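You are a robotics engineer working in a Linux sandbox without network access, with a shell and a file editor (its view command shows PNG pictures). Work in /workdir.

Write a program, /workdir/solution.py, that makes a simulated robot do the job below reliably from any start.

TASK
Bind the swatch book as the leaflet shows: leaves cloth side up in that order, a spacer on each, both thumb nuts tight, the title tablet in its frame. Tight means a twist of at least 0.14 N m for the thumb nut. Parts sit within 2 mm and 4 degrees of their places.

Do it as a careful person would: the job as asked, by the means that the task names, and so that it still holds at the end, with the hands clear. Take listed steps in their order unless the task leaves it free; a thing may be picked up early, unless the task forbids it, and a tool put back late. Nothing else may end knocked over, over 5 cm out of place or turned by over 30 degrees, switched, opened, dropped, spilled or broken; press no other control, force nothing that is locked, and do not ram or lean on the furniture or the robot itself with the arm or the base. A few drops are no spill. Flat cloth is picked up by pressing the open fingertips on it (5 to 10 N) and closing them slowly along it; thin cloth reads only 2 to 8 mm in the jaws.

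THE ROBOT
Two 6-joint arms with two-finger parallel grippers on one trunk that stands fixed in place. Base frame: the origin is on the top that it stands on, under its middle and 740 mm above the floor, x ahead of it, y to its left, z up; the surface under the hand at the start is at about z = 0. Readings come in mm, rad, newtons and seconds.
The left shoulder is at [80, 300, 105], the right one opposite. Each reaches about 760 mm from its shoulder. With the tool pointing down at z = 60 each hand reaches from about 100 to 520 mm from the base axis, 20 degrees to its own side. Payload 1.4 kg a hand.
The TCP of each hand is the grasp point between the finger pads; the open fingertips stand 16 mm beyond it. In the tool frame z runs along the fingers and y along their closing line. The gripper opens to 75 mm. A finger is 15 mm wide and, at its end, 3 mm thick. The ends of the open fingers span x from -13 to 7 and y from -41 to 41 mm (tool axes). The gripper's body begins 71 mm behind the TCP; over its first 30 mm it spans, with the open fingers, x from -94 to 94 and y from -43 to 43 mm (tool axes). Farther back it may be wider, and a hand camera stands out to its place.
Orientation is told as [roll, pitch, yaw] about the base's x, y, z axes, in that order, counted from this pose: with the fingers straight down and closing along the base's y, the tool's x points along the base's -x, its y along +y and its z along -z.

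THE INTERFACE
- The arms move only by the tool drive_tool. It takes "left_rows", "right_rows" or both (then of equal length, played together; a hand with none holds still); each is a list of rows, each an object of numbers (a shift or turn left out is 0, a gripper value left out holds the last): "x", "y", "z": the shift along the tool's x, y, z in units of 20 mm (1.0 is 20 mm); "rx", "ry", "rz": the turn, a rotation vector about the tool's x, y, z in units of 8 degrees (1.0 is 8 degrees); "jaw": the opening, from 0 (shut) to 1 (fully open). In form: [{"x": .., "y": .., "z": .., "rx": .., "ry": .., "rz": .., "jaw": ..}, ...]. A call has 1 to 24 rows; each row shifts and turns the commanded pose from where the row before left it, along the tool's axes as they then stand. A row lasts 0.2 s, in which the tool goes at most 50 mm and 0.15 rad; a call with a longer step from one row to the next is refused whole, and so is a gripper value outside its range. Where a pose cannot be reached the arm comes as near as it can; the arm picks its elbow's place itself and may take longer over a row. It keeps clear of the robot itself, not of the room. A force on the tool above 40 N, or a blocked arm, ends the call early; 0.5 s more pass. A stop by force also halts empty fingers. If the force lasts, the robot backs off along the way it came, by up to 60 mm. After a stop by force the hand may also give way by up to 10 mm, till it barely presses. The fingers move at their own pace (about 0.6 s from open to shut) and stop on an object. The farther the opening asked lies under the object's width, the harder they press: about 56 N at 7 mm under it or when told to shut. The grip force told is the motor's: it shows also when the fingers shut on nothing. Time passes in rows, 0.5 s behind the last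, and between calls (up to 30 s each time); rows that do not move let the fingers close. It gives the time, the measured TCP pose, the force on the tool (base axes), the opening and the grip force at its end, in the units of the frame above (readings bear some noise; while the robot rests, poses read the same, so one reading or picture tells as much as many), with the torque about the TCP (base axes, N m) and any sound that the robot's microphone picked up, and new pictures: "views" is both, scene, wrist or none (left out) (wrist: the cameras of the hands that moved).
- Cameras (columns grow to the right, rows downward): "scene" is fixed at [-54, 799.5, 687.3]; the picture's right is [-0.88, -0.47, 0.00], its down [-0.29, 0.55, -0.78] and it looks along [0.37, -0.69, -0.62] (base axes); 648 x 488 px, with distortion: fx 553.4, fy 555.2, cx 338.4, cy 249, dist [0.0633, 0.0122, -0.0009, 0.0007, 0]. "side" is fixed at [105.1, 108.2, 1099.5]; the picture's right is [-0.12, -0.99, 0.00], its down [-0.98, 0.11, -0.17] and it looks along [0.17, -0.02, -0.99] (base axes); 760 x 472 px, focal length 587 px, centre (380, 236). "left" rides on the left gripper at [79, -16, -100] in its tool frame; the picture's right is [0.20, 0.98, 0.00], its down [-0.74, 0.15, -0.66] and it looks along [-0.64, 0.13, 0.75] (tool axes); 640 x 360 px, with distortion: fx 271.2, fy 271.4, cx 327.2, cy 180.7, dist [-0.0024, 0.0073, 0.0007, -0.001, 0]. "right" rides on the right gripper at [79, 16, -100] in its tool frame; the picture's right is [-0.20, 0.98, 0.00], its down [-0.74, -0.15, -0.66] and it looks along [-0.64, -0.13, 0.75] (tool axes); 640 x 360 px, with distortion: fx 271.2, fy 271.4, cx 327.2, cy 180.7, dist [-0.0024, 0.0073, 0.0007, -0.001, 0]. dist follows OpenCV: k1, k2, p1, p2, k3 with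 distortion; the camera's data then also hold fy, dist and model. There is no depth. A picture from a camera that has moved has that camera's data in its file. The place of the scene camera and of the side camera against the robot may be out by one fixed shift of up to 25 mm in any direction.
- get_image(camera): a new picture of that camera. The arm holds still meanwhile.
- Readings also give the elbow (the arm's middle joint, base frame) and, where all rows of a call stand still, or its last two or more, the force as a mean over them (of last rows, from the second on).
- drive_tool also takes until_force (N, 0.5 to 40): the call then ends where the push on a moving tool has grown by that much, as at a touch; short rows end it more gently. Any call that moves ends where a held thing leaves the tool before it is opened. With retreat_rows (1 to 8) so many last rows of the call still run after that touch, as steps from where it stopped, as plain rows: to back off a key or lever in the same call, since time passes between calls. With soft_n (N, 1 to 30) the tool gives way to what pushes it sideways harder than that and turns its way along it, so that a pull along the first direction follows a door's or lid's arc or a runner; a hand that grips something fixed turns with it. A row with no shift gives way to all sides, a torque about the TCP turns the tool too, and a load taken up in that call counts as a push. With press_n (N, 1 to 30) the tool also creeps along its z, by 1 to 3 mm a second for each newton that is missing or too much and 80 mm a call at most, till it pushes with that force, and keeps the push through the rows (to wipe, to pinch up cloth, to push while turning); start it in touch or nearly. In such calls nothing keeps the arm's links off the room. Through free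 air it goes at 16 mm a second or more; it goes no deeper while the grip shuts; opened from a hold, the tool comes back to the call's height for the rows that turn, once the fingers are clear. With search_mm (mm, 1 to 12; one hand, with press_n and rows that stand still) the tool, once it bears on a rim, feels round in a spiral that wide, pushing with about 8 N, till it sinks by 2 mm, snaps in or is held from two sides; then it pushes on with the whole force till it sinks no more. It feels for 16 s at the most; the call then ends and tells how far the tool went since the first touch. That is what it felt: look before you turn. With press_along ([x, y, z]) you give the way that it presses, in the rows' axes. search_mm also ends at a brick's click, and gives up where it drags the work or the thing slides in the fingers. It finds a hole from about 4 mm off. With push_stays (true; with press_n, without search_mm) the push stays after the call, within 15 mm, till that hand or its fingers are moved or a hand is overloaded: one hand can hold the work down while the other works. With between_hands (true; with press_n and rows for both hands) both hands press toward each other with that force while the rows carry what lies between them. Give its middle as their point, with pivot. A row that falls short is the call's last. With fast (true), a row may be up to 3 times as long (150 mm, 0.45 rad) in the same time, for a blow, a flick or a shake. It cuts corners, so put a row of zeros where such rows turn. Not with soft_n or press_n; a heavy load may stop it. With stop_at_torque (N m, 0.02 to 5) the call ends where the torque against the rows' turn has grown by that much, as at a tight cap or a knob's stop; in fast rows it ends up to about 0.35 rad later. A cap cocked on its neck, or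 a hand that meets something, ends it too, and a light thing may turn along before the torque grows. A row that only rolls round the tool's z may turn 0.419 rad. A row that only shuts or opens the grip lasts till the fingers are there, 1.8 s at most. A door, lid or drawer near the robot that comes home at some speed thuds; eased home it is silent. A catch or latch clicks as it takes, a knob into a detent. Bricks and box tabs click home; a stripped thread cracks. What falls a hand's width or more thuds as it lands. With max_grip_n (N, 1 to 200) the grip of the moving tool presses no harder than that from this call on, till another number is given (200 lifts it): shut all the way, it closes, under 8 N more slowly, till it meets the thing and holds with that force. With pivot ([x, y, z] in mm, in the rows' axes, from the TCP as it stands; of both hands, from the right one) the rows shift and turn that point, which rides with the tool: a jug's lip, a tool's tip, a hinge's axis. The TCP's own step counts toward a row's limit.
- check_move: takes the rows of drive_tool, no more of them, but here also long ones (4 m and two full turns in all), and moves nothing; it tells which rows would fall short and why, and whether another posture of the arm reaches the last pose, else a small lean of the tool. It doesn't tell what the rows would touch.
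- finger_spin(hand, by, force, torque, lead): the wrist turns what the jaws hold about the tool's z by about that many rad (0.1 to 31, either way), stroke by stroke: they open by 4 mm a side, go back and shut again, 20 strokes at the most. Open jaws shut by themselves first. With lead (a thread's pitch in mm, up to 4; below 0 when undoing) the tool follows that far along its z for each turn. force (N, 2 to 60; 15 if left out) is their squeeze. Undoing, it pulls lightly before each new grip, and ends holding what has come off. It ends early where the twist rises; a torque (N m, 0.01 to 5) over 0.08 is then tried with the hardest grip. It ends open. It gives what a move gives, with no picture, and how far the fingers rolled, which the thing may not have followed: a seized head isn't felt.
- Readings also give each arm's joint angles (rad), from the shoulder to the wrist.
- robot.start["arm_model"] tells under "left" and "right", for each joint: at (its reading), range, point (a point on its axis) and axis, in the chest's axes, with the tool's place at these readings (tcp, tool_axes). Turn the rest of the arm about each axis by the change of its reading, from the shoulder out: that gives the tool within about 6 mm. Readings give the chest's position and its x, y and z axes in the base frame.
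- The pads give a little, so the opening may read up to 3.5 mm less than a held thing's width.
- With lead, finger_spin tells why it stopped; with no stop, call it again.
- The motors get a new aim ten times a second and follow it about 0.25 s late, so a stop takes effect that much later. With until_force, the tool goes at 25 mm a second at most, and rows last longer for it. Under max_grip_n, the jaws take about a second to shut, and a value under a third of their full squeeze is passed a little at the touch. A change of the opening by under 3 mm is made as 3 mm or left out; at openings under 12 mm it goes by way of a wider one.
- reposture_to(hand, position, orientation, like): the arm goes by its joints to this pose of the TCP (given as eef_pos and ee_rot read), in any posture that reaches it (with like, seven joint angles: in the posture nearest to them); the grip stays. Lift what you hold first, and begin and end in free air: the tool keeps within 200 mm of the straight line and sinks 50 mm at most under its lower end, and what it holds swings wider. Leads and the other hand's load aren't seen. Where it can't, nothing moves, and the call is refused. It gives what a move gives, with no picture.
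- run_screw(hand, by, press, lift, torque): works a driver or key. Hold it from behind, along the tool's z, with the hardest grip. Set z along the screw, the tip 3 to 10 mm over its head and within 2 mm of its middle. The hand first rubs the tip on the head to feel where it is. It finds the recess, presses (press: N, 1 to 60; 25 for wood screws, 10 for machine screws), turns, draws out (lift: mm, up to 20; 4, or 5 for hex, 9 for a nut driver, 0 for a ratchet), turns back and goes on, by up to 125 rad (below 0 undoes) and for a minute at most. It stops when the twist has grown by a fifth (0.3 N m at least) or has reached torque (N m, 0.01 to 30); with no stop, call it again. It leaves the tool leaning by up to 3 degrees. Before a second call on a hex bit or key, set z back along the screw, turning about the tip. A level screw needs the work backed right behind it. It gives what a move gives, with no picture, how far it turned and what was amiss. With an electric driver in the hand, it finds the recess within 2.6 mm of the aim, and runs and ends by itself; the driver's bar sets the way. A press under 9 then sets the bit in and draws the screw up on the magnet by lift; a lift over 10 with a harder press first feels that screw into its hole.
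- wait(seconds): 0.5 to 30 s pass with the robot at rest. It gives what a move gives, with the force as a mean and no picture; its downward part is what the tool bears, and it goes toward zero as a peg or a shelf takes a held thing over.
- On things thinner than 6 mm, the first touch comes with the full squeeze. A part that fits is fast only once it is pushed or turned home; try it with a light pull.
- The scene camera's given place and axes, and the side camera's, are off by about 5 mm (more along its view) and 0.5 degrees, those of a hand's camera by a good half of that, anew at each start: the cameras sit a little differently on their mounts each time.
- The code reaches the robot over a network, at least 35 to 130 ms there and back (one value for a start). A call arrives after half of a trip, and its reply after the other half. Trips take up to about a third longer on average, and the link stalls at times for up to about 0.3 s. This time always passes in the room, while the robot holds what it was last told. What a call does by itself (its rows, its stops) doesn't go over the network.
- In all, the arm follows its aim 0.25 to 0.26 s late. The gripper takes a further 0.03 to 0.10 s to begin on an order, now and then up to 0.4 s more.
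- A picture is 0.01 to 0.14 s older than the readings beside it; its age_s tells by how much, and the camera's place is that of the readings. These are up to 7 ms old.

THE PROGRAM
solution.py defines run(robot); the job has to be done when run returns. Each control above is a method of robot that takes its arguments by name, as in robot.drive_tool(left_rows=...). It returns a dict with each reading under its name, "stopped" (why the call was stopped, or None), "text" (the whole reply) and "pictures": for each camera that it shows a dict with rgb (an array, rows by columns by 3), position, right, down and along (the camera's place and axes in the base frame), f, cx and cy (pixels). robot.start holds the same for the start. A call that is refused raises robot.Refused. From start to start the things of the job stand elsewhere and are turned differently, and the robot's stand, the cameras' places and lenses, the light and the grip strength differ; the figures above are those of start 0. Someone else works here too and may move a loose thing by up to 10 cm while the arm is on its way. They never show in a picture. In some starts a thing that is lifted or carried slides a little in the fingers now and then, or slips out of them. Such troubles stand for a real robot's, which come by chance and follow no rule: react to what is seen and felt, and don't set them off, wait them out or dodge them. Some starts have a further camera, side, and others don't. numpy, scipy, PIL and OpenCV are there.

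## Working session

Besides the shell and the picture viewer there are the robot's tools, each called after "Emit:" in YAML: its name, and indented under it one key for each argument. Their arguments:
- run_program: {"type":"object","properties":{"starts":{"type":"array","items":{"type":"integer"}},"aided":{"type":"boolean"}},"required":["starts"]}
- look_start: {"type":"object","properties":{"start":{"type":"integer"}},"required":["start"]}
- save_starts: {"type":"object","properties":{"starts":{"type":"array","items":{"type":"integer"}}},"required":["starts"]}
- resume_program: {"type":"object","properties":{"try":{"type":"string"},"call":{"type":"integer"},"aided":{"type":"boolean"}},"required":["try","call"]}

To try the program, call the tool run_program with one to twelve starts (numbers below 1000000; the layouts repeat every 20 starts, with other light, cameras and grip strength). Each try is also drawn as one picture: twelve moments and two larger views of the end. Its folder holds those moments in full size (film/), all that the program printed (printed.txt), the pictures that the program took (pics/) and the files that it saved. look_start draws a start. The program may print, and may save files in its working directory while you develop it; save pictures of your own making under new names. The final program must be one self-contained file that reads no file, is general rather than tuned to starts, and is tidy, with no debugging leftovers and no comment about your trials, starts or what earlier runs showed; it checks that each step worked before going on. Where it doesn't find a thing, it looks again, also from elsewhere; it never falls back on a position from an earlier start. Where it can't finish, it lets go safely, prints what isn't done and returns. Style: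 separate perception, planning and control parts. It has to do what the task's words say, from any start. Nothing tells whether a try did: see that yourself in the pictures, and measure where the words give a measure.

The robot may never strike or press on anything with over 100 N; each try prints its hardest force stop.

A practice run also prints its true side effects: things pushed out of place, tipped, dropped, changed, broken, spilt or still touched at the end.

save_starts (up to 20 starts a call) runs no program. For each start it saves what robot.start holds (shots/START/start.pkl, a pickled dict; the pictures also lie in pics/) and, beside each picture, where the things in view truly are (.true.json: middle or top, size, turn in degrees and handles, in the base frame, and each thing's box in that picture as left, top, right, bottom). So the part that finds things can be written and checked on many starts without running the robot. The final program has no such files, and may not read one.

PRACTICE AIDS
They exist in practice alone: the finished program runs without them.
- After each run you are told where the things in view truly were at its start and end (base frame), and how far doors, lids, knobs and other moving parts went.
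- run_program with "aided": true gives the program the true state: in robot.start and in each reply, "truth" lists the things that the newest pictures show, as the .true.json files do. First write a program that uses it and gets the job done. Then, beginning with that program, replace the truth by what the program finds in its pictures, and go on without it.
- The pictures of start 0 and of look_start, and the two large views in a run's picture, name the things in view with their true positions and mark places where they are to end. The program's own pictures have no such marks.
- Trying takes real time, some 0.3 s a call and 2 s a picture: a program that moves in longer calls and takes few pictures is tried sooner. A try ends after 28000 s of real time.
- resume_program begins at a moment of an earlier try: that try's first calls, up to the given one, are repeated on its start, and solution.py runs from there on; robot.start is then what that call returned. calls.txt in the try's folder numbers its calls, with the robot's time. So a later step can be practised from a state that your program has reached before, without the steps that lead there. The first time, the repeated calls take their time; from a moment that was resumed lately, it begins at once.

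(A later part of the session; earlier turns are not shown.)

```bash
cd /workdir && wc -l runs/033_start38/log.txt && tail -130 runs/033_start38/log.txt | cut -c1-260
```

```text
567 runs/033_start38/log.txt
A thumb nut is tight at 0.20 N m.
678 #### next nut t 1044.0 cpu 209
678 == pick right nut t 1044.0 [ 459.4 -108.8    6.     0.     0.     0. ] tool [ 459.4 -108.8   26.5 -180.     0.  -120. ]
  look 683 r [ 459. -109.   64.] innov [-0.3 -0.2 -0.2  0.1  0.  -0.1] n823 0.80 t1.3 F [6.7, 3.0, 2.2]
      measure nut 0.95 [ 459.6 -109.1    6.     0.     0.     0. ] d [ 0.2 -0.2  0.   0.   0.   0. ] ERR [ 0.2 -0.   0. ] yaw -0.4/-173.0 tilt 0.0/0
  look 685 r [ 459. -109.   42.] innov [-0.5 -0.4  0.2  0.1  0.  -0. ] n589 0.77 t1.4 F [10.3, 5.4, 1.7]
      measure nut 0.84 [ 459.  -108.9    6.     0.     0.     0. ] d [-0.6  0.1  0.   0.   0.   0. ] ERR [-0.4  0.1  0. ] yaw -0.4/-173.0 tilt 0.0/0
      jaws 688 20.8 30.8
  look 690 r [ 459. -109.   47.] innov [0.2 0.3 0.6 0.1 0.1 0. ] n548 0.70 t1.0 F [-2.1, -1.0, -1.7]
      load 0.87 [ 458.5 -109.9   24.    -0.2    0.4    0. ] dgrip [ 0.7  0.2  0.5  0.  -0.   0. ] slide 0.9 ERR [ 0.2 -0.8 -0. ] yaw -0.4/-173.0 tilt 0.5/0
690 == put_down right nut t 1063.8 [230.6   5.3   6.    0.    0.  -89.6] 
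  look 695 r [232.   5.  53.] innov [ 0.7 -1.2 -0.6 -0.1 -0.5 -0. ] n1098 0.87 t0.8 F [-1.8, -3.5, 0.0]
      load 0.94 [231.3   5.7  29.6   0.8   0.3 -89.8] dgrip [-0.3 -0.1 -0.2 -0.  -0.  -0. ] slide 0.3 ERR [ 0.7  0.3 -0.4] yaw -90.2/97.0 tilt 0.8/1
700 #### next nut t 1080.4 cpu 216
  look 703 r [193. -16.  92.] innov [ 0.4  0.1  0.5 -0.2  0.3 -0.2] n591 0.81 t0.5 F [-2.0, -3.4, -1.6]
  look 706 r [263. -22.  91.] innov [-0.8  0.1 -0.3 -0.1 -0.2  0.1] n634 0.78 t1.8 F [-2.0, -3.3, -1.3]
  look 708 r [226. -35.  89.] innov [-0.6  1.  -0.4 -0.1  0.1  0.2] n593 0.87 t0.5 F [0.3, -1.8, -1.4]
    FOUND nut [230.3   5.5   6.    0.    0.    0. ] ERR [-0.2  0.2  0. ] yaw -0.4/98.0 tilt 0.0/0
  find_parts 3 t0.7 missing [] hints []
708 == pick left nut t 1096.5 [230.3   5.5   6.    0.    0.    0. ] tool [230.3   5.5  26.5 180.    0.  180. ]
  look 713 l [231.   6.  66.] innov [ 0.7  1.2 -1.3  0.1 -0.3 -0. ] n718 0.86 t0.7 F [-3.0, 4.3, -0.2]
      measure nut 0.94 [230.4   5.5   6.    0.    0.    0. ] d [ 0.1 -0.1  0.   0.   0.   0. ] ERR [-0.1  0.1  0. ] yaw -0.4/98.0 tilt 0.0/0
  look 715 l [230.   5.  41.] innov [ 0.5 -0.1  0.2 -0.  -0.   0.1] n585 0.88 t0.4 F [1.2, 0.2, 1.7]
      measure nut 0.90 [230.7   5.3   6.    0.    0.    0. ] d [ 0.3 -0.2  0.   0.   0.   0. ] ERR [ 0.2 -0.   0. ] yaw -0.4/98.0 tilt 0.0/0
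      jaws 717 20.8 31.6
  look 719 l [230.   7.  41.] innov [ 0.4  0.2  0.1 -0.  -0.   0. ] n481 0.90 t0.3 F [0.7, -0.4, -1.0]
      load 0.91 [230.    6.8  21.7   0.3   0.2  -0. ] dgrip [ 0.8 -0.2  0.6  0.  -0.  -0. ] slide 1.0 ERR [ 0.5  0.4 -1.3] yaw -0.4/97.0 tilt 0.3/0
719 == screw left nut t 1114.4 [335.1  78.2  42.3   0.    0.  -38.7] 
  look 722 l [333.  77.  92.] innov [-0.6 -0.7  0.3  0.  -0.3  0. ] n1073 0.79 t3.0 F [-1.0, 0.1, -0.2]
      load 0.91 [333.2  76.7  73.5   0.1  -1.  -38.8] dgrip [-0.1  0.  -0.1 -0.   0.  -0. ] slide 0.2 ERR [ 1.1 -1.3 -1.5] yaw -39.3/59.0 tilt 1.0/1
  look 725 l [335.  78.  72.] innov [ 0.3 -0.6 -0.1 -0.  -0.2  0. ] n1017 0.78 t2.2 F [-5.5, 4.0, -2.6]
      load 0.39 [335.8  77.4  52.9   0.1  -0.2 -38.5] dgrip [-0. -0.  0. -0. -0. -0.] slide 0.0 ERR [ 0.8 -0.7 -1.1] yaw -38.9/59.0 tilt 0.2/0
      home_in 729 tries 4 [-0.37  0.07 -0.66  0.18  0.13 -0.22]
  look 731 l [339.  76.  67.] innov [-0.1 -0.  -0.1 -0.  -0.   0.1] n1097 0.81 t1.3 F [0.6, -1.3, 3.2]
      load 0.27 [339.3  75.1  47.9   0.1  -0.1 -38.8] dgrip [-0. -0.  0.  0. -0.  0.] slide 0.0 ERR [ 0.3 -1.  -2.1] yaw -39.2/59.0 tilt 0.1/1
      PRESS 731 nut (-4.5, 0) [ 5.3  0.2 -2.1  0.1 -0.1 -0.1] tool xy [-5.3  0.2] [[334.0, 72.0, 57.0]]
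      home_in 736 tries 4 [ 0.13 -0.23  0.47 -0.13 -0.05  0.06]
  look 738 l [336.  77.  66.] innov [ 0.   0.   0.  -0.1  0.  -0. ] n1165 0.82 t1.2 F [1.6, -2.2, 3.4]
      load 0.09 [335.2  77.2  49.3  -0.3  -0.3 -38.7] dgrip [-0.  0.  0.  0. -0. -0.] slide 0.0 ERR [ 0.2 -0.8  0.3] yaw -39.1/71.0 tilt 0.4/5
      PRESS 738 nut (0, 0) [ 0.7 -0.7 -0.7 -0.3 -0.3  0. ] tool xy [-0.7 -0.7] [[330.0, 74.0, 56.0]]
  look 739 l [336.  77.  66.] innov [ 0.   0.1 -0.   0.   0.  -0. ] n1149 0.81 t1.0 F [1.6, -2.2, 3.4]
      load 0.09 [335.2  77.2  49.3  -0.3  -0.3 -38.7] dgrip [-0.  0.  0. -0.  0.  0.] slide 0.0 ERR [ 0.2 -0.8  0.3] yaw -39.1/71.0 tilt 0.4/5
      roll 740 1.00 -0.00->-0.90 True [335.3  76.   65.5] F [0.2, -0.4, 3.7] T 0.08
      jaws 744 21.1 20.0
      roll 745 4.22 1.97->-2.02 True [334.9  77.5  61.8] F [2.8, -4.9, 1.9] T 0.09
      twist 0.030
      jaws 752 20.9 21.0
      roll 753 4.27 2.02->-2.02 True [333.2  77.1  62. ] F [4.9, -4.6, 2.3] T 0.07
      twist 0.027
      jaws 759 20.9 20.5
      roll 760 4.27 2.02->-2.02 True [333.1  77.2  60.1] F [1.6, -3.6, 1.8] T 0.08
      twist 0.030
      jaws 768 0.0 0.4
Trying again: the nut has come off its post.
770 #### next nut t 1193.2 cpu 230
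  look 774 l [351. 112.  92.] innov [-0.2 -0.5  0.  -0.1  0.2  0.1] n572 0.10 t2.2 F [-1.0, 0.6, 0.8]
  look 776 l [317. 113.  87.] innov [ 0.2 -0.1 -0.1 -0.1  0.  -0. ] n841 0.10 t2.5 F [2.0, -2.1, 0.8]
  look 778 l [295.  84.  90.] innov [ 0.1  0.2 -0.1  0.1  0.1  0. ] n981 0.22 t3.7 F [-4.5, 3.0, -2.3]
  find_parts 3 t4.2 missing ['nut'] hints [(0.13, 'nut', [299.0, -49.0, 13.0])]
  look 780 l [289. 129. 200.] innov [ 0.1  0.3 -0.2  0.  -0.   0.1] n739 0.23 t2.6 F [0.7, 0.9, -2.1]
  find_parts 4 t4.3 missing ['nut'] hints [(0.13, 'nut', [299.0, -49.0, 13.0])]
  look 782 l [201. 153. 161.] innov [-0.1 -0.1  0.2 -0.2  0.   0. ] n796 0.28 t1.7 F [1.7, -2.3, 1.5]
  find_parts 5 t5.9 missing ['nut'] hints [(0.13, 'nut', [299.0, -49.0, 13.0])]
  look 784 l [201. 398. 161.] innov [ 0.1  0.4  0.2  0.  -0.   0. ] n494 0.28 t0.8 F [0.1, -0.3, 0.1]
  find_parts 6 t3.7 missing ['nut'] hints [(0.12, 'nut', [299.0, -50.0, 13.0])]
  look 786 l [396. 250. 170.] innov [ 0.1  0.2  0.4 -0.  -0.  -0. ] n178 0.30 t0.3 F [-0.4, 0.4, -0.1]
  find_parts 7 t3.5 missing ['nut'] hints [(0.12, 'nut', [299.0, -50.0, 13.0])]
  look 788 l [333. 328. 141.] innov [-0.  -0.5  0.3 -0.1  0.1  0. ] n376 0.26 t0.6 F [1.4, -0.1, 1.3]
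  find_parts 8 t3.8 missing ['nut'] hints [(0.12, 'nut', [299.0, -50.0, 13.0])]
  look 790 l [200. 222. 139.] innov [-0.1 -0.1  0.3 -0.1  0.1  0. ] n514 0.20 t0.8 F [2.4, -1.3, 2.4]
  find_parts 9 t4.4 missing ['nut'] hints [(0.12, 'nut', [299.0, -50.0, 13.0])]
  look 792 l [379. 119. 198.] innov [ 0.2  0.1  0.1 -0.1 -0.  -0. ] n153 0.10 t0.4 F [-6.0, 3.0, -4.9]
  find_parts 10 t3.4 missing ['nut'] hints [(0.12, 'nut', [299.0, -50.0, 13.0])]
  look 794 l [418. 421. 192.] innov [-0.1  0.2  0.1  0.1 -0.1 -0. ] n85 0.14 t0.3 F [-0.4, -0.7, 0.1]
  find_parts 11 t3.8 missing ['nut'] hints [(0.12, 'nut', [299.0, -50.0, 13.0])]
  look 796 l [330. 400. 139.] innov [-0.5  0.3  0.1  0.1  0.1  0. ] n119 0.34 t0.2 F [4.1, 1.7, 1.2]
  find_parts 12 t5.7 missing ['nut'] hints [(0.12, 'nut', [299.0, -50.0, 13.0])]
  look 798 l [201. 450. 140.] innov [-0.2  0.4  0.1  0.1  0.1  0. ] n85 0.20 t0.3 F [1.5, 2.1, 2.5]
  find_parts 13 t5.5 missing ['nut'] hints [(0.12, 'nut', [299.0, -50.0, 13.0])]
  look 801 r [ 290. -130.  200.] innov [-0.1 -0.2 -0.   0.  -0.  -0. ] n728 0.18 t3.0 F [2.0, -1.3, 1.7]
  find_parts 14 t8.8 missing ['nut'] hints [(0.12, 'nut', [299.0, -50.0, 13.0])]
  look 803 r [ 201. -150.  159.] innov [-0.   0.   0.4  0.1 -0.   0. ] n670 0.22 t2.0 F [2.6, 1.3, 2.2]
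Traceback (most recent call last):
  File "solution.py", line 2134, in _tr
    try: return f(self,*a)
                ~^^^^^^^^^
  File "solution.py", line 1974, in bind
    self.mount("nut", book, flat(post, 0, height + cover.thickness), handling.screw)
    ~~~~~~~~~~^^^^^^^^^^^^^^^^^^^^^^^^^^^^^^^^^^^^^^^^^^^^^^^^^^^^^^^^^^^^^^^^^^^^^^
  File "solution.py", line 2115, in g
    def g(self,*a,**k): return after(f,self,*a,**k)
                               ~~~~~^^^^^^^^^^^^^^^
  File "solution.py", line 2196, in _mount
    r=f(self,name,*a);self.pile.append(r);return r
  File "solution.py", line 2050, in mount
    part, goal = self.next_part(name, part), base.pose @ offset
                 ~~~~~~~~~~~~~~^^^^^^^^^^^^
  File "solution.py", line 2115, in g
    def g(self,*a,**k): return after(f,self,*a,**k)
                               ~~~~~^^^^^^^^^^^^^^^
  File "solution.py", line 2191, in _next
    save_state();print(_LOG['n'],'#### next',name,'t',_LOG['t'],'cpu %.0f'%_time.process_time());return f(self,name,*a)
                                                                                                        ~^^^^^^^^^^^^^^
  File "solution.py", line 2031, in next_part
    self.search(lambda: loose() and all(part.found for part in gone))
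    ~~~~~~~~~~~^^^^^^^^^^^^^^^^^^^^^^^^^^^^^^^^^^^^^^^^^^^^^^^^^^^^^^
  File "solution.py", line 2009, in search
    hints = self.finder.find_parts(pictures)
  File "solution.py", line 2115, in g
    def g(self,*a,**k): return after(f,self,*a,**k)
                               ~~~~~^^^^^^^^^^^^^^^
  File "solution.py", line 2144, in _find
    t=_time.process_time();h=f(self,pics);print('  find_parts',len(pics),'t%.1f'%(_time.process_time()-t),'missing',[p.name for p in self.scene.parts if not p.found],'hints',[(round(float(s),2),n,p.round().tolist()) for s,n,p in h[:5]]);return h
                             ~^^^^^^^^^^^
  File "solution.py", line 944, in find_parts
    place = self.locate(views, trial, 0.65 if overlaps else 0.55)
  File "solution.py", line 989, in locate
    support, place = self.fit_stance(views, part, places)
                     ~~~~~~~~~~~~~~~^^^^^^^^^^^^^^^^^^^^^
  File "solution.py", line 1023, in fit_stance
    bore = np.mean([silhouette.is_dark_at(trial.position) for silhouette in silhouettes])
                    ~~~~~~~~~~~~~~~~~~~~~^^^^^^^^^^^^^^^^
  File "solution.py", line 632, in is_dark_at
    return cv2.GaussianBlur(self.red, (0, 0), 2)[distance < 3.5].min() < 0.45 * around
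           ~~~~~~~~~~~~~~~~~~~~~~~~~~~~~~~~~~~~~~~~~~~~~~~~~~~~~~~~~^^
ValueError: zero-size array to reduction operation minimum which has no identity
Not done: zero-size array to reduction operation minimum which has no identity. Still to be fitted: tablet, nut.
END 804 t 1336.9 cpu 313
```

```bash
cd /workdir && sed -n 755,775p runs/033_start38/calls.txt | cut -c1-400; ls runs/033_start38 | head -80; grep -n "look" runs/033_start108/log.txt | awk '{for(i=1;i<=NF;i++) if($i ~ /^n[0-9]+$/) print $2,$3,$i,$(i+1)}' | awk '$4<0.5' | head -10
```

```text
755 1169.5 s drive_tool
756 1170.7 s drive_tool
757 1171.9 s drive_tool
758 1174.7 s drive_tool
759 1175.8 s drive_tool
760 1179.2 s drive_tool
761 1180.9 s drive_tool
762 1182.1 s drive_tool
763 1183.3 s drive_tool
764 1184.3 s drive_tool
765 1187.0 s drive_tool
766 1188.0 s drive_tool
767 1189.0 s drive_tool
768 1190.9 s drive_tool
769 1191.9 s drive_tool
770 1193.2 s drive_tool
771 1198.9 s drive_tool
772 1203.2 s drive_tool
773 1204.8 s drive_tool
774 1204.9 s get_image
775 1210.5 s drive_tool
calls.txt
data.pkl
film
film.png
log.txt
pics
printed.txt
solution.py
state_0040.pkl
state_0063.pkl
state_0093.pkl
state_0122.pkl
state_0151.pkl
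state_0180.pkl
state_0194.pkl
state_0224.pkl
state_0255.pkl
state_0286.pkl
state_0315.pkl
state_0339.pkl
state_0370.pkl
state_0399.pkl
state_0422.pkl
state_0452.pkl
state_0476.pkl
state_0506.pkl
state_0530.pkl
state_0678.pkl
state_0700.pkl
state_0770.pkl
look 33 n0 0.00
look 550 n713 0.12
look 552 n915 0.17
look 554 n934 0.23
look 558 n1276 0.29
look 561 n1389 0.37
look 566 n1211 0.32
look 569 n1126 0.13
look 572 n420 0.18
look 581 n784 0.21
```

```bash
cd /workdir && cat src/3a_scene.py src/3b_finder.py
```

```text
# ======================================================================================================
# Perception: the scene
# ======================================================================================================

SEEN = 0.5  # the share of a body's edges that has to show
CLOSE, FAR = 270.0, 480.0  # distances from the camera
SLID = 2.8  # a nut that is this far from its place in the fingers has slid
LEVEL_AXES = np.eye(3)[:2]

# Slacks
NEAR = ((3.0, 3.0, 0.05), (0.05, 0.05, 2.5))
ASKEW = ((4.0, 4.0, 4.0), (6.0, 4.0, 3.5))
GRIPPED = ((0.6, 0.4, 0.6), (0.6, 0.5, 0.5))
SLIPPED = ((4.0, 1.0, 3.0), (3.0, 7.0, 2.0))


@functools.lru_cache(maxsize=None)
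def hand_model(opening):
    return Body("hand", hand_shape(opening), np.eye(4))


class Scene:
    """What is known of the things on the table. The binding board anchors it."""

    def __init__(self):
        self.board = self.back_cover = self.leaflet = None
        self.parts = [Part("leaf", cloth) for cloth in CLOTHS]
        self.parts += [Part(kind) for kind in ["front cover"] + ["spacer"] * len(CLOTHS) + ["tablet", "nut", "nut"]]
        self.fixtures = [Body("trunk", [Cylinder(0, 60, (0, 300), "finger")], np.eye(4))]
        self.entered = set()

    def anchor(self, book):
        self.board = Body("board", board_shape(), book)
        self.back_cover = Body("back cover", back_cover_shape(), shifted(book, UP * BOARD_TOP),
                               ((0.3, 0.3, 0.05), (0.05, 0.05, 0.15)))
        for part in self.parts:
            part.pose = book

    @property
    def bodies(self):
        return [self.board, self.back_cover] + [part for part in self.parts if part.found]

    def enter(self, part, place):
        """Notes where a part lies, and the riser under it if it is first seen on one."""
        if part.kind in ("spacer", "tablet") and place[:3, 0] @ part.pose[:3, 0] < 0:  # both its ends look alike
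            place = place @ flat(yaw=np.pi)
        part.pose, part.found, part.gone = place, True, False
        if part not in self.entered and abs(place[2, 3] - RISER_TOP) < 1 and self.level_under(part, place) == BOARD_TOP:
            self.fixtures.append(Body("riser", riser_shape(part.kind), place))
        self.entered.add(part)

    def over_board(self, points, inset=0.0):
        x, y, _ = np.moveaxis(carry(inverse(self.board.pose), points), -1, 0)
        return np.min([x - BOARD_X[0], BOARD_X[1] - x, y - BOARD_Y[0], BOARD_Y[1] - y], axis=0) > inset

    def floor(self, point):
        return BOARD_TOP * self.over_board(point)

    def level_under(self, part, place):
        """The height of the highest other thing under a part's middle."""
        others = [body for body in self.bodies if body is not part and not body.held]
        foot = carry(place, part.middle) * (1, 1, 0)
        way = cast_rays(others, foot + UP * 1000, foot[None])[0][0]
        return round(max(0.0, 1000 * (1 - way)), 1)

    def glance(self, arm):
        """A picture with the camera's place as the arm knows it, and the covariance of that."""
        data = arm.snapshot()
        camera, covariance = arm.calibration.expect(arm.joints, arm.mount)
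        picture = Picture(data, camera)
        picture.cover(hand_model(round(arm.opening)).at(camera @ inverse(arm.mount)), 3)
        return picture, covariance

    def fit_camera(self, picture, covariance):
        """Fits the camera of a copy of a picture to the things that lie still."""
        poses = {body: body.pose for body in self.bodies}
        landmarks = [body for body in poses if not body.held]
        fit = Fit([copy.copy(picture)], covariance, landmarks, self.bodies)
        fit.search_camera(landmarks)
        if np.trace(covariance[:3, :3]) > 25 or np.trace(covariance[3:, 3:]) > DEG ** 2:
            fit.search_camera(landmarks, 0.3)
        fit.refine()
        for body, place in poses.items():
            body.pose = place
        return fit

    def look(self, arm):
        """Takes a picture, fixes the camera's place from it, measures what the arm holds and notes what has gone."""
        picture, covariance = self.glance(arm)
        if arm.load:
            arm.load.pose = picture.pose @ inverse(arm.mount) @ arm.grip
            self.measure_load(picture, arm.load, arm.pose[:3, 2])
            arm.grip = arm.mount @ inverse(picture.pose) @ arm.load.pose
        fit = self.fit_camera(picture, covariance)
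        if fit.share < 0.8:  # the arm may be farther off than it usually is
            wider = self.fit_camera(picture, covariance + Calibration.DOUBT)
            if wider.share > max(fit.share + 0.08, 0.65) and sum(wider.count.values()) > 100:
                arm.calibration.doubt()
                fit = wider
        if fit.share > 0.45:
            picture = fit.picture
            arm.calibration.learn(arm.joints, arm.mount, picture.pose, fit.covariance)
            for part in self.parts:
                hardly_shows = fit.count.get(part, 0) > 25 and fit.support[part] < 0.2
                if hardly_shows and not part.fitted and picture.shows_well(part, 380):
                    part.lose()
        if arm.load:
            arm.load.pose = picture.pose @ inverse(arm.mount) @ arm.grip
        return picture

    def try_pose(self, pictures, body, place, slack):
        """Fits one body from a guess; gives the share of its edges that then show, and its pose."""
        trial = body.at(place)
        trial.slack = slack
        fit = Fit(pictures, np.eye(6) * 1e-10, [trial], [other for other in self.bodies if other is not body] + [trial])
        fit.search_body(trial)
        fit.refine()
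        return fit.support[trial] * min(1.0, fit.count[trial] / 25), trial.pose

    def silhouette(self, picture, nut):
        near = [body for body in self.bodies if length(body.centre - nut.centre) < 200]
        return Silhouette(picture, nut.centre, [body for body in near if body.shape is not nut.shape])

    def trace(self, pictures, nut, axes):
        """Shifts a nut along some axes till it covers the brass in the pictures; gives how well, and its pose."""
        for _ in range(5):
            silhouettes = [self.silhouette(picture, nut) for picture in pictures]
            slopes = np.vstack([silhouette.project(nut.centre + axes).T for silhouette in silhouettes])
            misses = np.concatenate([silhouette.miss(nut) for silhouette in silhouettes])
            nut = nut.at(shifted(nut.pose, np.linalg.lstsq(slopes, misses, rcond=None)[0] @ axes))
        overlap = np.mean([silhouette.overlap(nut) for silhouette in silhouettes])
        return (1.5 * overlap - 0.5) * (np.abs(misses).mean() < 1.5), nut.pose

    def measure_nut(self, picture, nut, downward):
        """A held nut's distance from the camera hardly shows. A small offset is taken to lie across the line of
        sight, a large one to be a slide down the fingers."""
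        sight = unit(nut.centre - picture.eye)
        nut.support, place = self.trace([picture], nut, unit(downward - sight * (downward @ sight))[None])
        nut.slide = length(place[:3, 3] - nut.position) * (nut.support > SEEN)
        if nut.slide > SLID:
            nut.pose = self.trace([picture], nut, downward[None])[1]
        elif nut.support > 0.87:
            nut.pose = place

    def measure_load(self, picture, load, downward):
        if load.kind == "nut":
            return self.measure_nut(picture, load, downward)
        firm, slipped = (self.try_pose([picture], load, load.pose, slack) for slack in (GRIPPED, SLIPPED))
        load.support, place = slipped if slipped[0] > firm[0] + 0.1 else firm
        if load.support > SEEN:
            load.pose = place

    def measure(self, pictures, body, slack=NEAR):
        """Updates a body's pose if it shows near it."""
        body.support, place = self.trace(pictures, body, LEVEL_AXES) if body.name == "nut" else (0.0, None)
        if body.support <= SEEN:
            body.support, place = self.try_pose(pictures, body, body.pose, slack)
        if body.support > SEEN:
            body.pose = place
        return body.support > SEEN


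# ======================================================================================================
# Perception: finding things, and reading the leaflet
# ======================================================================================================

ROUGH = ((4.0, 4.0, 0.05), (0.05, 0.05, 3.5))
NUT_STANCES = np.array([0, 52, 90, 180]) * DEG  # the tilts at which a nut comes to rest
LEAFLET_LEAN = 30 * DEG
LEAFLET_CLOTHS = ((88, 219), (-45, 220), (-178, 221), (88, 133), (-45, 133))  # of each leaf that a panel adds


def tone(rgb):
    return np.log(np.add(rgb, 8.0)) @ OPPONENT.T


def likeness(tones, colour):
    """How well tones fit a colour, from 0 to 1. Brightness and saturation may differ more than hue."""
    hue = (tone(colour) - tone(COLOURS["paper"]))[1:]
    along = unit(hue + 1e-6)
    error = tones - tone(colour)
    parts = (error[..., 0] / 0.45, error[..., 1:] @ along / (0.07 + 0.25 * length(hue)),
             error[..., 1:] @ (-along[1], along[0]) / (0.06 + 0.08 * length(hue)))
    return np.exp(-0.5 * sum(part ** 2 for part in parts))


def template(body):
    """Points on a body's outline seen from above, and points inside it by colour, all counted from its middle."""
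    corners = (body.skeleton - body.middle)[:, :2]
    hull = corners[ConvexHull(corners).vertices]
    hull = np.vstack([hull, hull[:1]])
    way = np.r_[0, np.cumsum(length(np.diff(hull, axis=0)))]
    outline = np.transpose([np.interp(np.linspace(0, way[-1], 28, endpoint=False), way, axis) for axis in hull.T])
    inside = np.vstack([outline * (0.9, 0.7), outline * (0.8, 0.2)])
    colours = cast_rays([body.at(np.eye(4))], body.middle + UP * 5000, np.c_[inside, np.zeros(56)] + body.middle)[1]
    kinds, index, counts = np.unique(colours, axis=0, return_inverse=True, return_counts=True)
    return outline, [(tuple(kinds[k]), inside[index.ravel() == k]) for k in np.flatnonzero(counts >= 6)]


def slid(part, place, eye, level):
    """A part's place moved along the line of sight to a level."""
    sight = carry(place, part.middle) - eye
    return shifted(place, sight * (level - place[2, 3]) / sight[2])


class PlanView:
    """A picture redrawn as seen from above, with its colours balanced on the board."""

    CELL, CELLS, LEVEL = 2.5, 340, 13.0

    def __init__(self, picture, over_board):
        steps = (np.arange(self.CELLS) - self.CELLS / 2) * self.CELL
        self.points = np.stack(np.meshgrid(steps + picture.eye[0], steps + picture.eye[1], self.LEVEL, indexing="ij"),
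                               axis=-1)[:, :, 0]
        pixels = picture.project(self.points)
        self.shown = picture.shows(pixels) & (length(self.points - picture.eye) < 500)
        self.tones = tone(picture.colours(pixels))
        board = self.shown & (over_board(self.points) if over_board else True)
        for _ in range(8):
            weights = likeness(self.tones[board], COLOURS["board"])
            self.tones -= weights @ (self.tones[board] - tone(COLOURS["board"])) / (weights.sum() + 20)
        self.best_likeness = np.max([likeness(self.tones, colour) for colour in COLOURS.values()], axis=0) + 0.02
        slopes = np.gradient(cv2.GaussianBlur(self.tones * (1, 1.5, 1.5), (0, 0), 0.8), axis=(0, 1))
        self.edges = cv2.dilate(np.clip(length(np.dstack(slopes)) / 0.07 - 0.4, 0, 1), np.ones((3, 3)))

    def mean(self, values, cells, offsets):
        """The mean of a map over points around each of some cells; 0 where too few of them show."""
        rows, columns = np.moveaxis(np.clip(cells[:, None] + (offsets / self.CELL).round().astype(int),
                                            0, self.CELLS - 1), -1, 0)
        shown = self.shown[rows, columns]
        return (values[rows, columns] * shown).sum(axis=1) / np.maximum(shown.sum(axis=1), 0.7 * len(offsets))

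    def candidates(self, body, count=5):
        """Scores, middles and yaws of places where a body may lie."""
        outline, areas = template(body)
        maps = [likeness(self.tones, colour) ** 2 / self.best_likeness * self.shown for colour, _ in areas]
        reach = np.ones((int(body.size / 2 / self.CELL) | 1,) * 2)
        cells = np.argwhere(self.shown & np.all([cv2.dilate(values, reach) > 0.4 for values in maps], axis=0))
        cells = cells[cells.sum(axis=1) % 2 == 0]
        yaws = np.arange(0, 360 if len(areas) > 1 else 180 if body.size > 30 else 1, 6) * DEG
        scores = np.zeros((len(yaws), len(cells)))
        for score, yaw in zip(scores, yaws):
            turned, alive = turn(UP * yaw)[:2, :2].T, np.arange(len(cells))
            score[:] = 1
            for values, (_, inside) in zip(maps, areas):
                score[alive] *= self.mean(values, cells[alive], inside @ turned) ** (1 / len(areas))
                alive = np.flatnonzero(score > 0.2)
            score[score <= 0.2] = 0
            score[alive] *= self.mean(self.edges, cells[alive], outline @ turned) ** 2
            if len(areas) == 1 and body.name != "spacer":  # a spacer has the table's colour
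                score[alive] *= (1 - self.mean(maps[0], cells[alive], (outline + 9 * unit(outline)) @ turned)) ** 2
        found, best = [], scores.max(axis=0)
        while len(found) < count and len(best) and best.max() > 0.2:
            k = best.argmax()
            found.append((best[k], self.points[tuple(cells[k])], yaws[scores[:, k].argmax()]))
            best[length(cells - cells[k]) * self.CELL < min(body.size * 0.8, 35)] = 0
        return found


class Finder:
    """Finds the board, the parts and the leaflet in pictures and enters them in the scene."""

    def __init__(self, scene):
        self.scene = scene

    def find_book(self, arm):
        """Ties an arm to the scene if the back cover shows in its place on the board. The first arm anchors it."""
        picture, _ = self.scene.glance(arm)
        cover, fits = Body("back cover", back_cover_shape(), np.eye(4)), []
        for _, middle, yaw in PlanView(picture, None).candidates(cover, 2):
            orbit = np.eye(6)  # the camera is mostly off by a turn about what it shows
            orbit[:3, 3:] = np.cross(picture.eye - middle, np.eye(3))
            covariance = orbit @ spread(np.eye(4), (6, 6, 10), (3, 3, 3)) @ orbit.T
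            for book in (flat(*middle[:2], 0, yaw + half) @ flat(-cover.middle[0]) for half in (0, np.pi)):
                bodies = [Body("board", board_shape(), book), cover.at(shifted(book, UP * BOARD_TOP))]
                fits.append(Fit([copy.copy(picture)], covariance, bodies))
                for scale in (1.0, 0.5, 0.2):
                    fits[-1].search_camera(bodies, scale)
                fits[-1].refine()
        fit = max(fits, key=lambda trial: min(trial.support.values()), default=None)
        if fit is None or min(fit.support.values()) < 0.65:
            return False
        book, seen = fit.bodies[0].pose, fit.picture.pose
        if not self.scene.board:
            yaw = twist_between(seen, picture.pose)[5]
            self.scene.anchor(flat(*picture.eye[:2], 0, yaw) @ flat(*-seen[:2, 3]) @ book)
        arm.calibration.learn(arm.joints, arm.mount, self.scene.board.pose @ inverse(book) @ seen, 4 * fit.covariance)
        return True

    def find_parts(self, pictures):
        """Enters the missing parts that show in two or more pictures; nuts, and parts that lie on others, only from
        close ones. Gives the points where such pictures are lacking, the likeliest first."""
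        missing, hints = [part for part in self.scene.parts if not part.found], []
        for picture in pictures if missing else ():
            picture.plan = picture.plan or PlanView(picture, self.scene.over_board)
        for name in dict.fromkeys(part.name for part in missing):
            alike = [part for part in missing if part.name == name]
            candidates = [(score, self.covers(picture, middle), picture, middle, yaw) for picture in pictures
                          for score, middle, yaw in picture.plan.candidates(alike[0])]
            candidates.sort(key=lambda candidate: 0.4 * candidate[1] - candidate[0])
            for score, overlaps, picture, middle, yaw in candidates[:len(pictures) * len(alike) + 4]:
                if not alike or self.is_known(picture, alike[0], middle) or self.is_printed(picture, middle):
                    continue
                support, place = self.first_fit(picture, alike[0], middle, yaw)
                trial, distance = alike[0].at(place), CLOSE if overlaps or name == "nut" else FAR
                views = [view for view in pictures if view.shows_well(trial, distance)]
                if support > 0.3 and len(views) < 2:
                    hints.append((score * support * (0.5 if overlaps else 1), name, trial.centre))
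                elif support > 0.3:
                    place = self.locate(views, trial, 0.65 if overlaps else 0.55)
                    if place is not None:
                        self.scene.enter(alike.pop(0), place)
        lacking = {part.name for part in missing if not part.found}
        return [hint for hint in sorted(hints, key=lambda hint: -hint[0]) if hint[1] in lacking]

    def covers(self, picture, point):
        """Whether a known thing, the board aside, shows at a point."""
        return bool(np.isfinite(cast_rays(self.scene.bodies[1:], picture.eye, point[None])[0][0]))

    def is_printed(self, picture, point):
        """Whether a point lies behind the leaflet, which shows pictures of the parts."""
        return cast_rays([self.scene.leaflet], picture.eye, point[None])[0][0] < 1.03

    def find_again(self, pictures, part):
        """Enters a part that has gone if it lies where it was, or right under there."""
        fallen = flat(*part.position[:2], self.scene.level_under(part, part.pose), heading(part.pose))
        for guess in (part.pose, fallen) if pictures and part.kind != "nut" else ():
            support, place = self.scene.try_pose(pictures, part, guess, NEAR)
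            if support > 0.75:
                return self.scene.enter(part, place)

    def is_known(self, picture, part, point):
        """Whether a point lies in line with a found part of the same name."""
        sight = unit(point - picture.eye)
        return any(length(np.cross(other.centre - picture.eye, sight)) < 0.6 * part.width
                   for other in self.scene.parts if other.found and other.name == part.name)

    def first_fit(self, picture, part, point, yaw):
        """Fits a part where the line of sight to a point meets what is known."""
        to_table = picture.eye[2] / (picture.eye - point)[2]
        way = min(cast_rays(self.scene.bodies, picture.eye, point[None])[0][0], to_table)
        level = (picture.eye + way * (point - picture.eye))[2]
        guess = flat(*point, yaw) @ flat(*-part.middle * (1, 1, 1.5))
        guess = slid(part, guess, picture.eye, level + (4 if level < RISER_TOP and part.kind != "nut" else 0))
        return self.scene.try_pose([picture], part, guess, ROUGH)

    def locate(self, views, part, needed):
        """The pose of a part if it shows near its guessed one in most views, or None."""
        sightings = [(view, *self.scene.try_pose([view], part, part.pose, ROUGH)) for view in views]
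        sightings = sorted(sightings, key=lambda sighting: -sighting[1])[:max(2, len(views) * 3 // 4)]
        if sightings[-1][1] < 0.3:
            return None
        views, supports, places = zip(*sightings)
        if part.kind == "nut":
            support, place = self.fit_stance(views, part, places)
        else:
            scatter, place = self.fit_level(views, part, places)
            support = np.mean(supports) * (scatter < 2.5)
            if support < 0.8 and all(view.shows_well(part, CLOSE) for view in views):
                askew = self.scene.try_pose(views, part, place, ASKEW)
                support, place = askew if askew[0] > support + 0.12 else (support, place)
        sunken = min(body.distance(part.at(place).points()).min() for body in self.scene.bodies)
        return place if support > needed and sunken > -2.5 else None

    def fit_level(self, views, part, places):
        """Lays a flat part on the level on which the views agree best; gives their scatter and its pose."""
        levels = {self.scene.level_under(part, part.pose), self.scene.floor(part.centre)}
        trials = []
        for level in levels | ({RISER_TOP} if self.scene.over_board(part.centre) else set()):
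            laid = np.array([slid(part, place, view.eye, level) for view, place in zip(views, places)])
            middle = np.median(laid[:, :3, 3], axis=0)
            scatter = np.median(length(laid[:, :3, 3] - middle)) - 0.4 * (level == RISER_TOP)
            trials.append((scatter, flat(*middle, heading(laid.mean(axis=0)))))
        return min(trials, key=lambda trial: trial[0])

    def fit_stance(self, views, nut, places):
        """Stands a nut in the way that fits its silhouettes best; gives how well, and its pose."""
        level, trials = self.scene.level_under(nut, nut.pose), []
        silhouettes = [self.scene.silhouette(view, nut.at(place)) for view, place in zip(views, places)]
        for angle in NUT_STANCES:
            for yaw in np.arange(0, 360, 10 if 0 < angle < np.pi else 360) * DEG:
                turned = flat(yaw=yaw) @ pose(turn((0, angle, 0)))
                head = carry(turned, UP * NUT_HEAD)
                height = level + head[2] - carry(turned, nut.skeleton)[:, 2].min()
                feet = [slid(nut, place, view.eye, height - NUT_HEAD)[:3, 3] for view, place in zip(views, places)]
                trial = nut.at(shifted(turned, np.mean(feet, axis=0) + UP * NUT_HEAD - head))
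                score = np.mean([silhouette.overlap(trial) for silhouette in silhouettes]) + 0.025 * (angle == 0)
                if angle == np.pi:
                    bore = np.mean([silhouette.is_dark_at(trial.position) for silhouette in silhouettes])
                    score += 0.4 * (bore - 0.5)
                trials.append((score, trial))
        return self.scene.trace(views, max(trials, key=lambda trial: trial[0])[1], LEVEL_AXES)

    def read_leaflet(self, picture):
        """The cloths in the leaflet's order, or None. The leaflet leans along one of the board's long sides."""
        book = self.scene.board.pose
        side = np.sign(book[:3, 1] @ picture.pose[:3, 2])
        foot = book @ flat(np.mean(BOARD_X), BOARD_Y[int(side > 0)], BOARD_TOP, side * np.pi / 2)
        places = np.array([foot @ flat(back, 0, 0, yaw * DEG) @ pose(turn((0, LEAFLET_LEAN, 0))) @ flat(0, aside, up)
                           for back in range(-5, 50, 9) for yaw in (-4, 0, 4)
                           for aside in range(-120, 121, 4) for up in (-6, -3, 0, 3, 6)])
        samples = np.array([[(0, y + dy, z + dz) for dy, dz in ((-9, -2), (0, -2.5), (0, 2.5), (9, 2), (0, 20))]
                            for y, z in LEAFLET_CLOTHS]).reshape(-1, 3)
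        pixels = picture.project(samples @ places[:, :3, :3].transpose(0, 2, 1) + places[:, None, :3, 3])
        tones = tone(picture.colours(pixels)).reshape(len(places), 5, 5, 3)
        hues = (tones[:, :, :4] - tones[:, :, 4:])[..., 1:]
        cloths = np.array([tone(COLOURS[cloth]) - tone(COLOURS["paper"]) for cloth in CLOTHS])[:, 1:]
        errors = length(hues[:, :, :, None] - 1.2 * cloths) / length(cloths)
        shown = picture.shows(pixels).reshape(-1, 5, 5).all(axis=2)
        fits = np.exp(-2 * errors ** 2).mean(axis=2) * shown[..., None]
        orders = np.array(list(itertools.permutations(range(5))))
        scores = fits[:, np.arange(5), orders].min(axis=2)
        place, order = np.unravel_index(scores.argmax(), scores.shape)
        if scores.max() < 0.35:
            return None
        self.scene.leaflet = Body("leaflet", leaflet_shape(), places[place])
        self.scene.fixtures.append(self.scene.leaflet)
        return [CLOTHS[k] for k in orders[order]]
```

```bash
cd /workdir && grep -n "look 550" runs/033_start108/log.txt; awk '/== screw/{f=1} f{print; c++} c>45{exit}' runs/033_start108/log.txt | cut -c1-220; cat src/6_arm.py
```

```text
371:  look 550 l [341. 213.  93.] innov [ 0.1  0.4  0.1  0.1 -0.1  0. ] n713 0.12 t1.8 F [0.1, 0.0, 0.4]
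510 == screw left nut t 838.4 [331.1 172.9  42.3   0.    0.  -23. ] 
  look 513 l [330. 172.  91.] innov [-0.3 -0.6  0.6  0.1 -0.2 -0.1] n1050 0.86 t1.2 F [-3.0, 1.5, -0.2]
      load 0.98 [330.2 171.8  71.6   0.3  -0.7 -22.8] dgrip [-0.1  0.  -0.1 -0.  -0.  -0. ] slide 0.1 ERR [-0.2 -0.   0.6] yaw -25.0/-170.0 tilt 0.8/2
  look 516 l [330. 173.  73.] innov [ 0.1  0.3  0.2  0.1 -0.   0.1] n1098 0.82 t1.2 F [0.4, -1.2, 0.3]
      load 0.40 [330.6 173.   53.4  -0.1   0.1 -23. ] dgrip [-0.  0.  0. -0.  0.  0.] slide 0.0 ERR [0.3 0.2 0.4] yaw -25.1/-170.0 tilt 0.1/1
      home_in 520 tries 4 [ 0.75  0.22  0.36  0.04 -0.22 -0.06]
  look 522 l [337. 171.  70.] innov [0.3 0.4 0.3 0.1 0.  0.1] n1076 0.86 t1.0 F [1.5, -1.0, 3.5]
      load 0.84 [337.9 171.   50.1   0.2  -0.8 -22.8] dgrip [-0.  0.  0. -0. -0. -0.] slide 0.1 ERR [ 0.5 -0.1  0.1] yaw -24.9/-170.0 tilt 0.8/2
      PRESS 522 nut (-4.5, 0) [ 7.   0.9  0.1  0.2 -0.8  0.2] tool xy [-6.8  0.6] [[336.0, 169.0, 57.0]]
      home_in 527 tries 4 [ 0.61  0.18 -0.1   0.03  0.15 -0.12]
  look 529 l [331. 173.  68.] innov [ 0.2  0.3 -0.   0.2 -0.   0.1] n992 0.82 t1.0 F [1.8, -0.3, 2.9]
      load 0.18 [331.8 173.   48.4   0.1  -0.  -23.1] dgrip [ 0. -0.  0. -0.  0.  0.] slide 0.0 ERR [0.6 0.1 0.4] yaw -25.3/-167.0 tilt 0.1/0
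      PRESS 529 nut (0, 0) [ 0.6  0.4 -1.6  0.1 -0.  -0.1] tool xy [-0.7  0.2] [[330.0, 171.0, 55.0]]
  look 530 l [331. 173.  68.] innov [-0.   0.1  0.   0.   0.   0. ] n984 0.84 t0.9 F [1.8, -0.3, 2.9]
      load 0.18 [331.8 173.   48.4   0.1  -0.  -23.1] dgrip [ 0.  0.  0. -0. -0. -0.] slide 0.0 ERR [0.6 0.1 0.4] yaw -25.3/-167.0 tilt 0.1/0
      roll 531 1.00 0.04->-0.84 True [331.2 172.5  67.8] F [1.5, 0.9, 3.0] T 0.04
      jaws 536 21.1 17.1
      roll 537 4.15 1.91->-1.96 True [330.8 172.4  61.7] F [3.7, -1.7, 4.1] T 0.09
      twist -0.037
      jaws 544 0.0 1.6
Trying again: the nut has come off its post.
546 #### next nut t 893.2 cpu 216
  look 550 l [341. 213.  93.] innov [ 0.1  0.4  0.1  0.1 -0.1  0. ] n713 0.12 t1.8 F [0.1, 0.0, 0.4]
  look 552 l [304. 200.  89.] innov [-0.4 -0.3 -0.1  0.   0.   0. ] n915 0.17 t2.1 F [-3.7, 1.9, -2.1]
  look 554 l [292. 168.  91.] innov [-0.1 -0.1 -0.1  0.  -0.  -0. ] n934 0.23 t2.8 F [-0.5, -0.4, -0.3]
    FOUND nut [244.6 106.8   6.    0.    0.    0. ] ERR [-1.  24.3  0. ] yaw -2.2/1.0 tilt 0.0/0
  find_parts 3 t1.0 missing [] hints []
554 == pick left nut t 915.0 [244.6 106.8   6.    0.    0.    0. ] tool [ 244.6  106.8   26.5  180.     0.  -150. ]
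  look 558 l [245. 106.  68.] innov [-0.1 -0.1  0.   0.   0.1  0.1] n1276 0.29 t3.4 F [0.1, -0.7, 0.6]
      measure nut 0.95 [244.6 105.6   6.    0.    0.    0. ] d [ 0.  -1.2  0.   0.   0.   0. ] ERR [-1.1 23.1  0. ] yaw -2.2/1.0 tilt 0.0/0
  look 561 l [244. 106.  39.] innov [-0.2  0.1 -0.1  0.   0.1  0. ] n1389 0.37 t3.3 F [3.1, -3.9, -0.6]
      measure nut 0.92 [245.2 106.4   6.    0.    0.    0. ] d [0.5 0.8 0.  0.  0.  0. ] ERR [-0.5 23.8  0. ] yaw -2.2/1.0 tilt 0.0/0
      jaws 564 21.1 33.4
  look 566 l [245. 108.  43.] innov [-0.1 -0.  -0.1 -0.   0.1  0. ] n1211 0.32 t2.7 F [0.4, -0.7, -1.0]
      load 0.95 [244.7 107.7  23.6   0.2   0.2  -0.1] dgrip [-0.3  0.1 -0.2  0.   0.   0. ] slide 0.4 ERR [ 0.1 24.1 -0.4] yaw -2.2/1.0 tilt 0.3/0
566 == screw left nut t 937.0 [331.1 172.9  42.3   0.    0.  -53.4] 
  look 569 l [331. 171.  91.] innov [0.1 0.1 0.1 0.1 0.  0. ] n1126 0.13 t2.7 F [-1.7, 0.4, 0.3]
      load 0.62 [330.8 171.6  67.8   0.4  -0.2 -53.3] dgrip [ 0.   0.   4.3  0.  -0.   0. ] slide 3.0 ERR [ 0.5 23.8 -5.2] yaw -55.4/-47.0 tilt 0.4/2
Trying again: the nut has slid in the fingers.
569 == put_down left nut t 945.3 [ 232.9   -4.     6.     0.4   -0.2 -141.1] 
  look 572 l [232.  -3.  52.] innov [ 0.   0.4 -0.1  0.2 -0.2 -0. ] n420 0.18 t1.1 F [-0.7, -0.2, 0.5]
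      load 0.88 [ 232.4   -4.6   30.3    0.5   -0.2 -141.2] dgrip [-1.7  0.3 -1.2 -0.  -0.   0. ] slide 2.1 ERR [-0.4 21.5 -1.7] yaw -143.4/-135.0 tilt 0.5/2
576 #### next nut t 959.0 cpu 237
  look 581 r [200. -25.  92.] innov [-0.1 -0.2 -0.2 -0.  -0.1 -0. ] n784 0.21 t1.7 F [1.2, -0.4, 0.5]
  look 584 r [265. -26.  89.] innov [-0.5  0.2 -0.3 -0.1 -0.   0.3] n511 0.09 t1.2 F [1.6, 4.1, 0.8]
  look 586 r [231. -41.  89.] innov [-0.2  0.1 -0.  -0.1 -0.   0. ] n543 0.26 t1.0 F [-0.2, 1.7, 0.1]


# ======================================================================================================
# Control: one arm
# ======================================================================================================

STILL = {"x": 0.0}


def camera_pose(data):
    axes = np.stack([data["right"], data["down"], data["along"]], axis=1)
    return pose(Rotation.from_matrix(axes).as_matrix(), data["position"])


def row_between(start, end):
    step = inverse(start) @ end
    values = np.r_[step[:3, 3] / 20, turn_vector(step[:3, :3]) / (8 * DEG)]
    return dict(zip(("x", "y", "z", "rx", "ry", "rz"), values.tolist()))


def rows_along(poses, pace):
    """Rows through these poses, each at most pace mm long."""
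    rows = []
    for start, end in zip(poses, poses[1:]):
        twist = twist_between(start, end)
        count = int(max(length(twist[:3]) / pace, length(twist[3:]) / min(0.13, pace / 100))) + 1
        steps = [nudged(start, twist * k / count) for k in range(count + 1)]
        rows += [row_between(a, b) for a, b in zip(steps, steps[1:])]
    return rows


def roll_rows(angle, pace):
    count = int(abs(angle) / pace) + 1
    return [{"rz": float(angle / count / (8 * DEG))}] * count


class Arm:
    """An arm with its gripper and camera. Its poses are true ones, as far as the calibration knows."""

    def __init__(self, robot, side):
        self.robot, self.side = robot, side
        self.chain = Chain(robot.start["arm_model"][side], np.array(robot.start["chest position"]))
        self.calibration = Calibration(self.chain)
        self.load, self.grip = None, None  # the held body and its pose in the tool's frame
        self.bite = 0.0  # the opening at which the jaws took it
        self.note(robot.start)
        self.mount = self.told_mount = inverse(self.read_pose) @ camera_pose(robot.start["pictures"][side])

    def note(self, reply):
        """Takes in the readings of a reply."""
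        reading = {key[len(self.side) + 1:]: value for key, value in reply.items() if key.startswith(self.side)}
        self.reply = reply
        self.opening, self.joints = reading["gripper_width"], np.array(reading["joint angles"])[JOINTS]
        rotation = Rotation.from_euler("xyz", reading["ee_rot"]).as_matrix() @ FINGERS_DOWN
        self.note_pose(pose(rotation, reading["eef_pos"]))

    def note_pose(self, read_pose):
        joints = self.chain.solve(read_pose, self.joints)
        self.read_pose, self.joints = read_pose, self.joints if joints is None else joints
        if self.load:
            self.load.pose = self.pose @ self.grip

    @property
    def pose(self):
        return self.calibration.tool(self.joints)

    @property
    def foot(self):
        return self.chain.points[0] + self.calibration.state[6:9]

    def bearing(self, point):
        return np.arctan2(*(point - self.foot)[1::-1])

    def reaches(self, target, margin=0.06):
        joints = self.calibration.joints_for(target)
        return joints is not None and self.chain.margin(joints) > margin

    def joints_for(self, target):
        """Joint angles for a pose, or for one close to it if it lies just beyond a joint's limit."""
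        joints = self.calibration.joints_for(target)
        if joints is None or self.chain.margin(joints) < -0.15:
            raise Trouble(f"the {self.side} arm does not reach {target[:3, 3].round()}")
        return np.clip(joints, *(self.chain.limits + (0.01, -0.01)).T)

    def miss(self, target):
        """How far the tool is from a pose: the larger of mm and degrees."""
        error = twist_between(self.pose, target)
        return max(length(error[:3]), length(error[3:]) / DEG)

    def drive(self, rows, **options):
        """Plays rows; tells whether they ran to their end."""
        for first in range(0, len(rows), 24):
            self.note(self.robot.drive_tool(**{self.side + "_rows": rows[first:first + 24]}, **options))
            if self.load and self.opening < self.bite - 6:
                raise Lost(self.forget_load(), "slipped out of the fingers")
            if self.reply["stopped"]:
                return False
        return True

    def follow(self, targets, pace):
        """Goes straight from pose to pose."""
        goals = [self.chain.forward(self.joints_for(target))[0] for target in targets]
        return self.drive(rows_along([self.read_pose] + goals, pace) + [STILL])

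    def move(self, target, pace=25.0):
        return self.follow([target], pace)

    def lowest(self, tool):
        """The least height of fingertips and load at a pose."""
        points = [(x, y, FINGERTIP) for x in (-13, 7) for y in (-41, 41)]
        points = np.vstack([points, carry(self.grip, self.load.skeleton)]) if self.load else points
        return carry(tool, points)[:, 2].min()

    def lifted(self, tool, height):
        """A pose, raised till fingertips and load are above a height."""
        return shifted(tool, UP * max(0.0, height - self.lowest(tool)))

    def raised(self, joints, height):
        """Joint angles with the shoulder turned up till fingertips and load are above a height."""
        joints = joints.copy()
        while self.lowest(self.calibration.tool(joints)) < height - 2 and joints[1] > self.chain.limits[1, 0] + 0.02:
            joints[1] -= 0.01
        return joints

    def swing(self, goal, height):
        """Goes to joint angles by turning all joints evenly, above a height."""
        count = int(np.abs(goal - self.joints).max() / 0.07) + 1
        steps = np.linspace(self.joints, goal, count + 1)[1:]
        path = [self.chain.forward(self.raised(joints, height))[0] for joints in steps]
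        return self.drive(rows_along([self.read_pose] + path, 45.0))

    def settle(self, target, tolerance=1.0, tries=4):
        """Moves to a pose and corrects what the soft joints leave over."""
        for _ in range(tries):
            error = twist_between(self.pose, target)
            if max(length(error[:2]), abs(error[2]) / 2, length(error[3:]) / DEG) < tolerance:
                break
            self.move(target)

    def home_in(self, target, tolerances=np.inf):
        """Corrects the aim by ever smaller shares of what is left, as each stop scatters a little, and goes on till
        one of them falls within tolerances along the tool's axes."""
        for count, share in enumerate([1.0, 0.7, 0.5] + [0.4] * 24):
            if count > 3 and np.all(np.abs(carry(inverse(target), self.pose[:3, 3])) < tolerances):
                break
            self.move(nudged(self.pose, share * twist_between(self.pose, target)), 8)

    def shift(self, vector, pace=15.0):
        """Shifts the command, whether or not the hand can follow."""
        return self.move(shifted(self.pose, vector), pace)

    def set_jaws(self, opening, force=200):
        self.drive([{"jaw": float(np.clip(opening / FULL_OPENING, 0, 1))}], max_grip_n=force)

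    def roll(self, angle, pace=0.4):
        """Turns the wrist alone, clockwise as seen from behind the fingers."""
        return self.drive(roll_rows(angle, pace))

    def stroke(self, angle):
        """Rolls while bearing down a little, so as not to lift the work; tells whether it ran free."""
        return self.drive([{"z": 0.15}] + roll_rows(angle, 0.4), stop_at_torque=0.12)

    def twist(self):
        """The steady torque against a clockwise turn of fingers that point down, the wrist's friction included."""
        self.drive([STILL] * 6)
        readings = [self.reply[self.side + "_ft_torque"][2]]
        for _ in range(2):
            self.drive([STILL] * 3)
            readings.append(self.reply[self.side + "_ft_torque"][2])
        return np.mean(readings)

    def hold(self, part):
        self.load, self.grip, self.bite = part, inverse(self.pose) @ part.pose, self.opening
        self.grip = shifted(self.grip, (0, -carry(self.grip, part.middle)[1], 0))  # the jaws centre it
        part.held = True

    def holding(self, place, height=0.0):
        """The pose at which the tool holds its load at a height over a place."""
        return shifted(place, UP * height) @ inverse(self.grip)

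    def forget_load(self):
        part, self.load = self.load, None
        part.held = False
        return part

    def snapshot(self):
        data = self.robot.get_image(camera=self.side)["pictures"][self.side]
        self.note_pose(camera_pose(data) @ inverse(self.told_mount))
        return data

    def calibrate_mount(self):
        """Finds how the camera sits from the fingers that it sees."""
        covariance = np.diag(np.r_[[3.5] * 3, [0.3 * DEG] * 3] ** 2)
        for opening in (30, FULL_OPENING):
            self.set_jaws(opening)
            picture = Picture(self.snapshot(), self.mount)
            picture.covered[int(picture.centre[1] + 0.33 * picture.focal[1]):] = 1
            hand = Body("hand", hand_shape(self.opening), np.eye(4))
            fit = Fit([picture], covariance, [hand])
            fit.search_camera([hand])
            fit.refine()
            self.mount, covariance = picture.pose, fit.covariance + 0.01 * covariance
```

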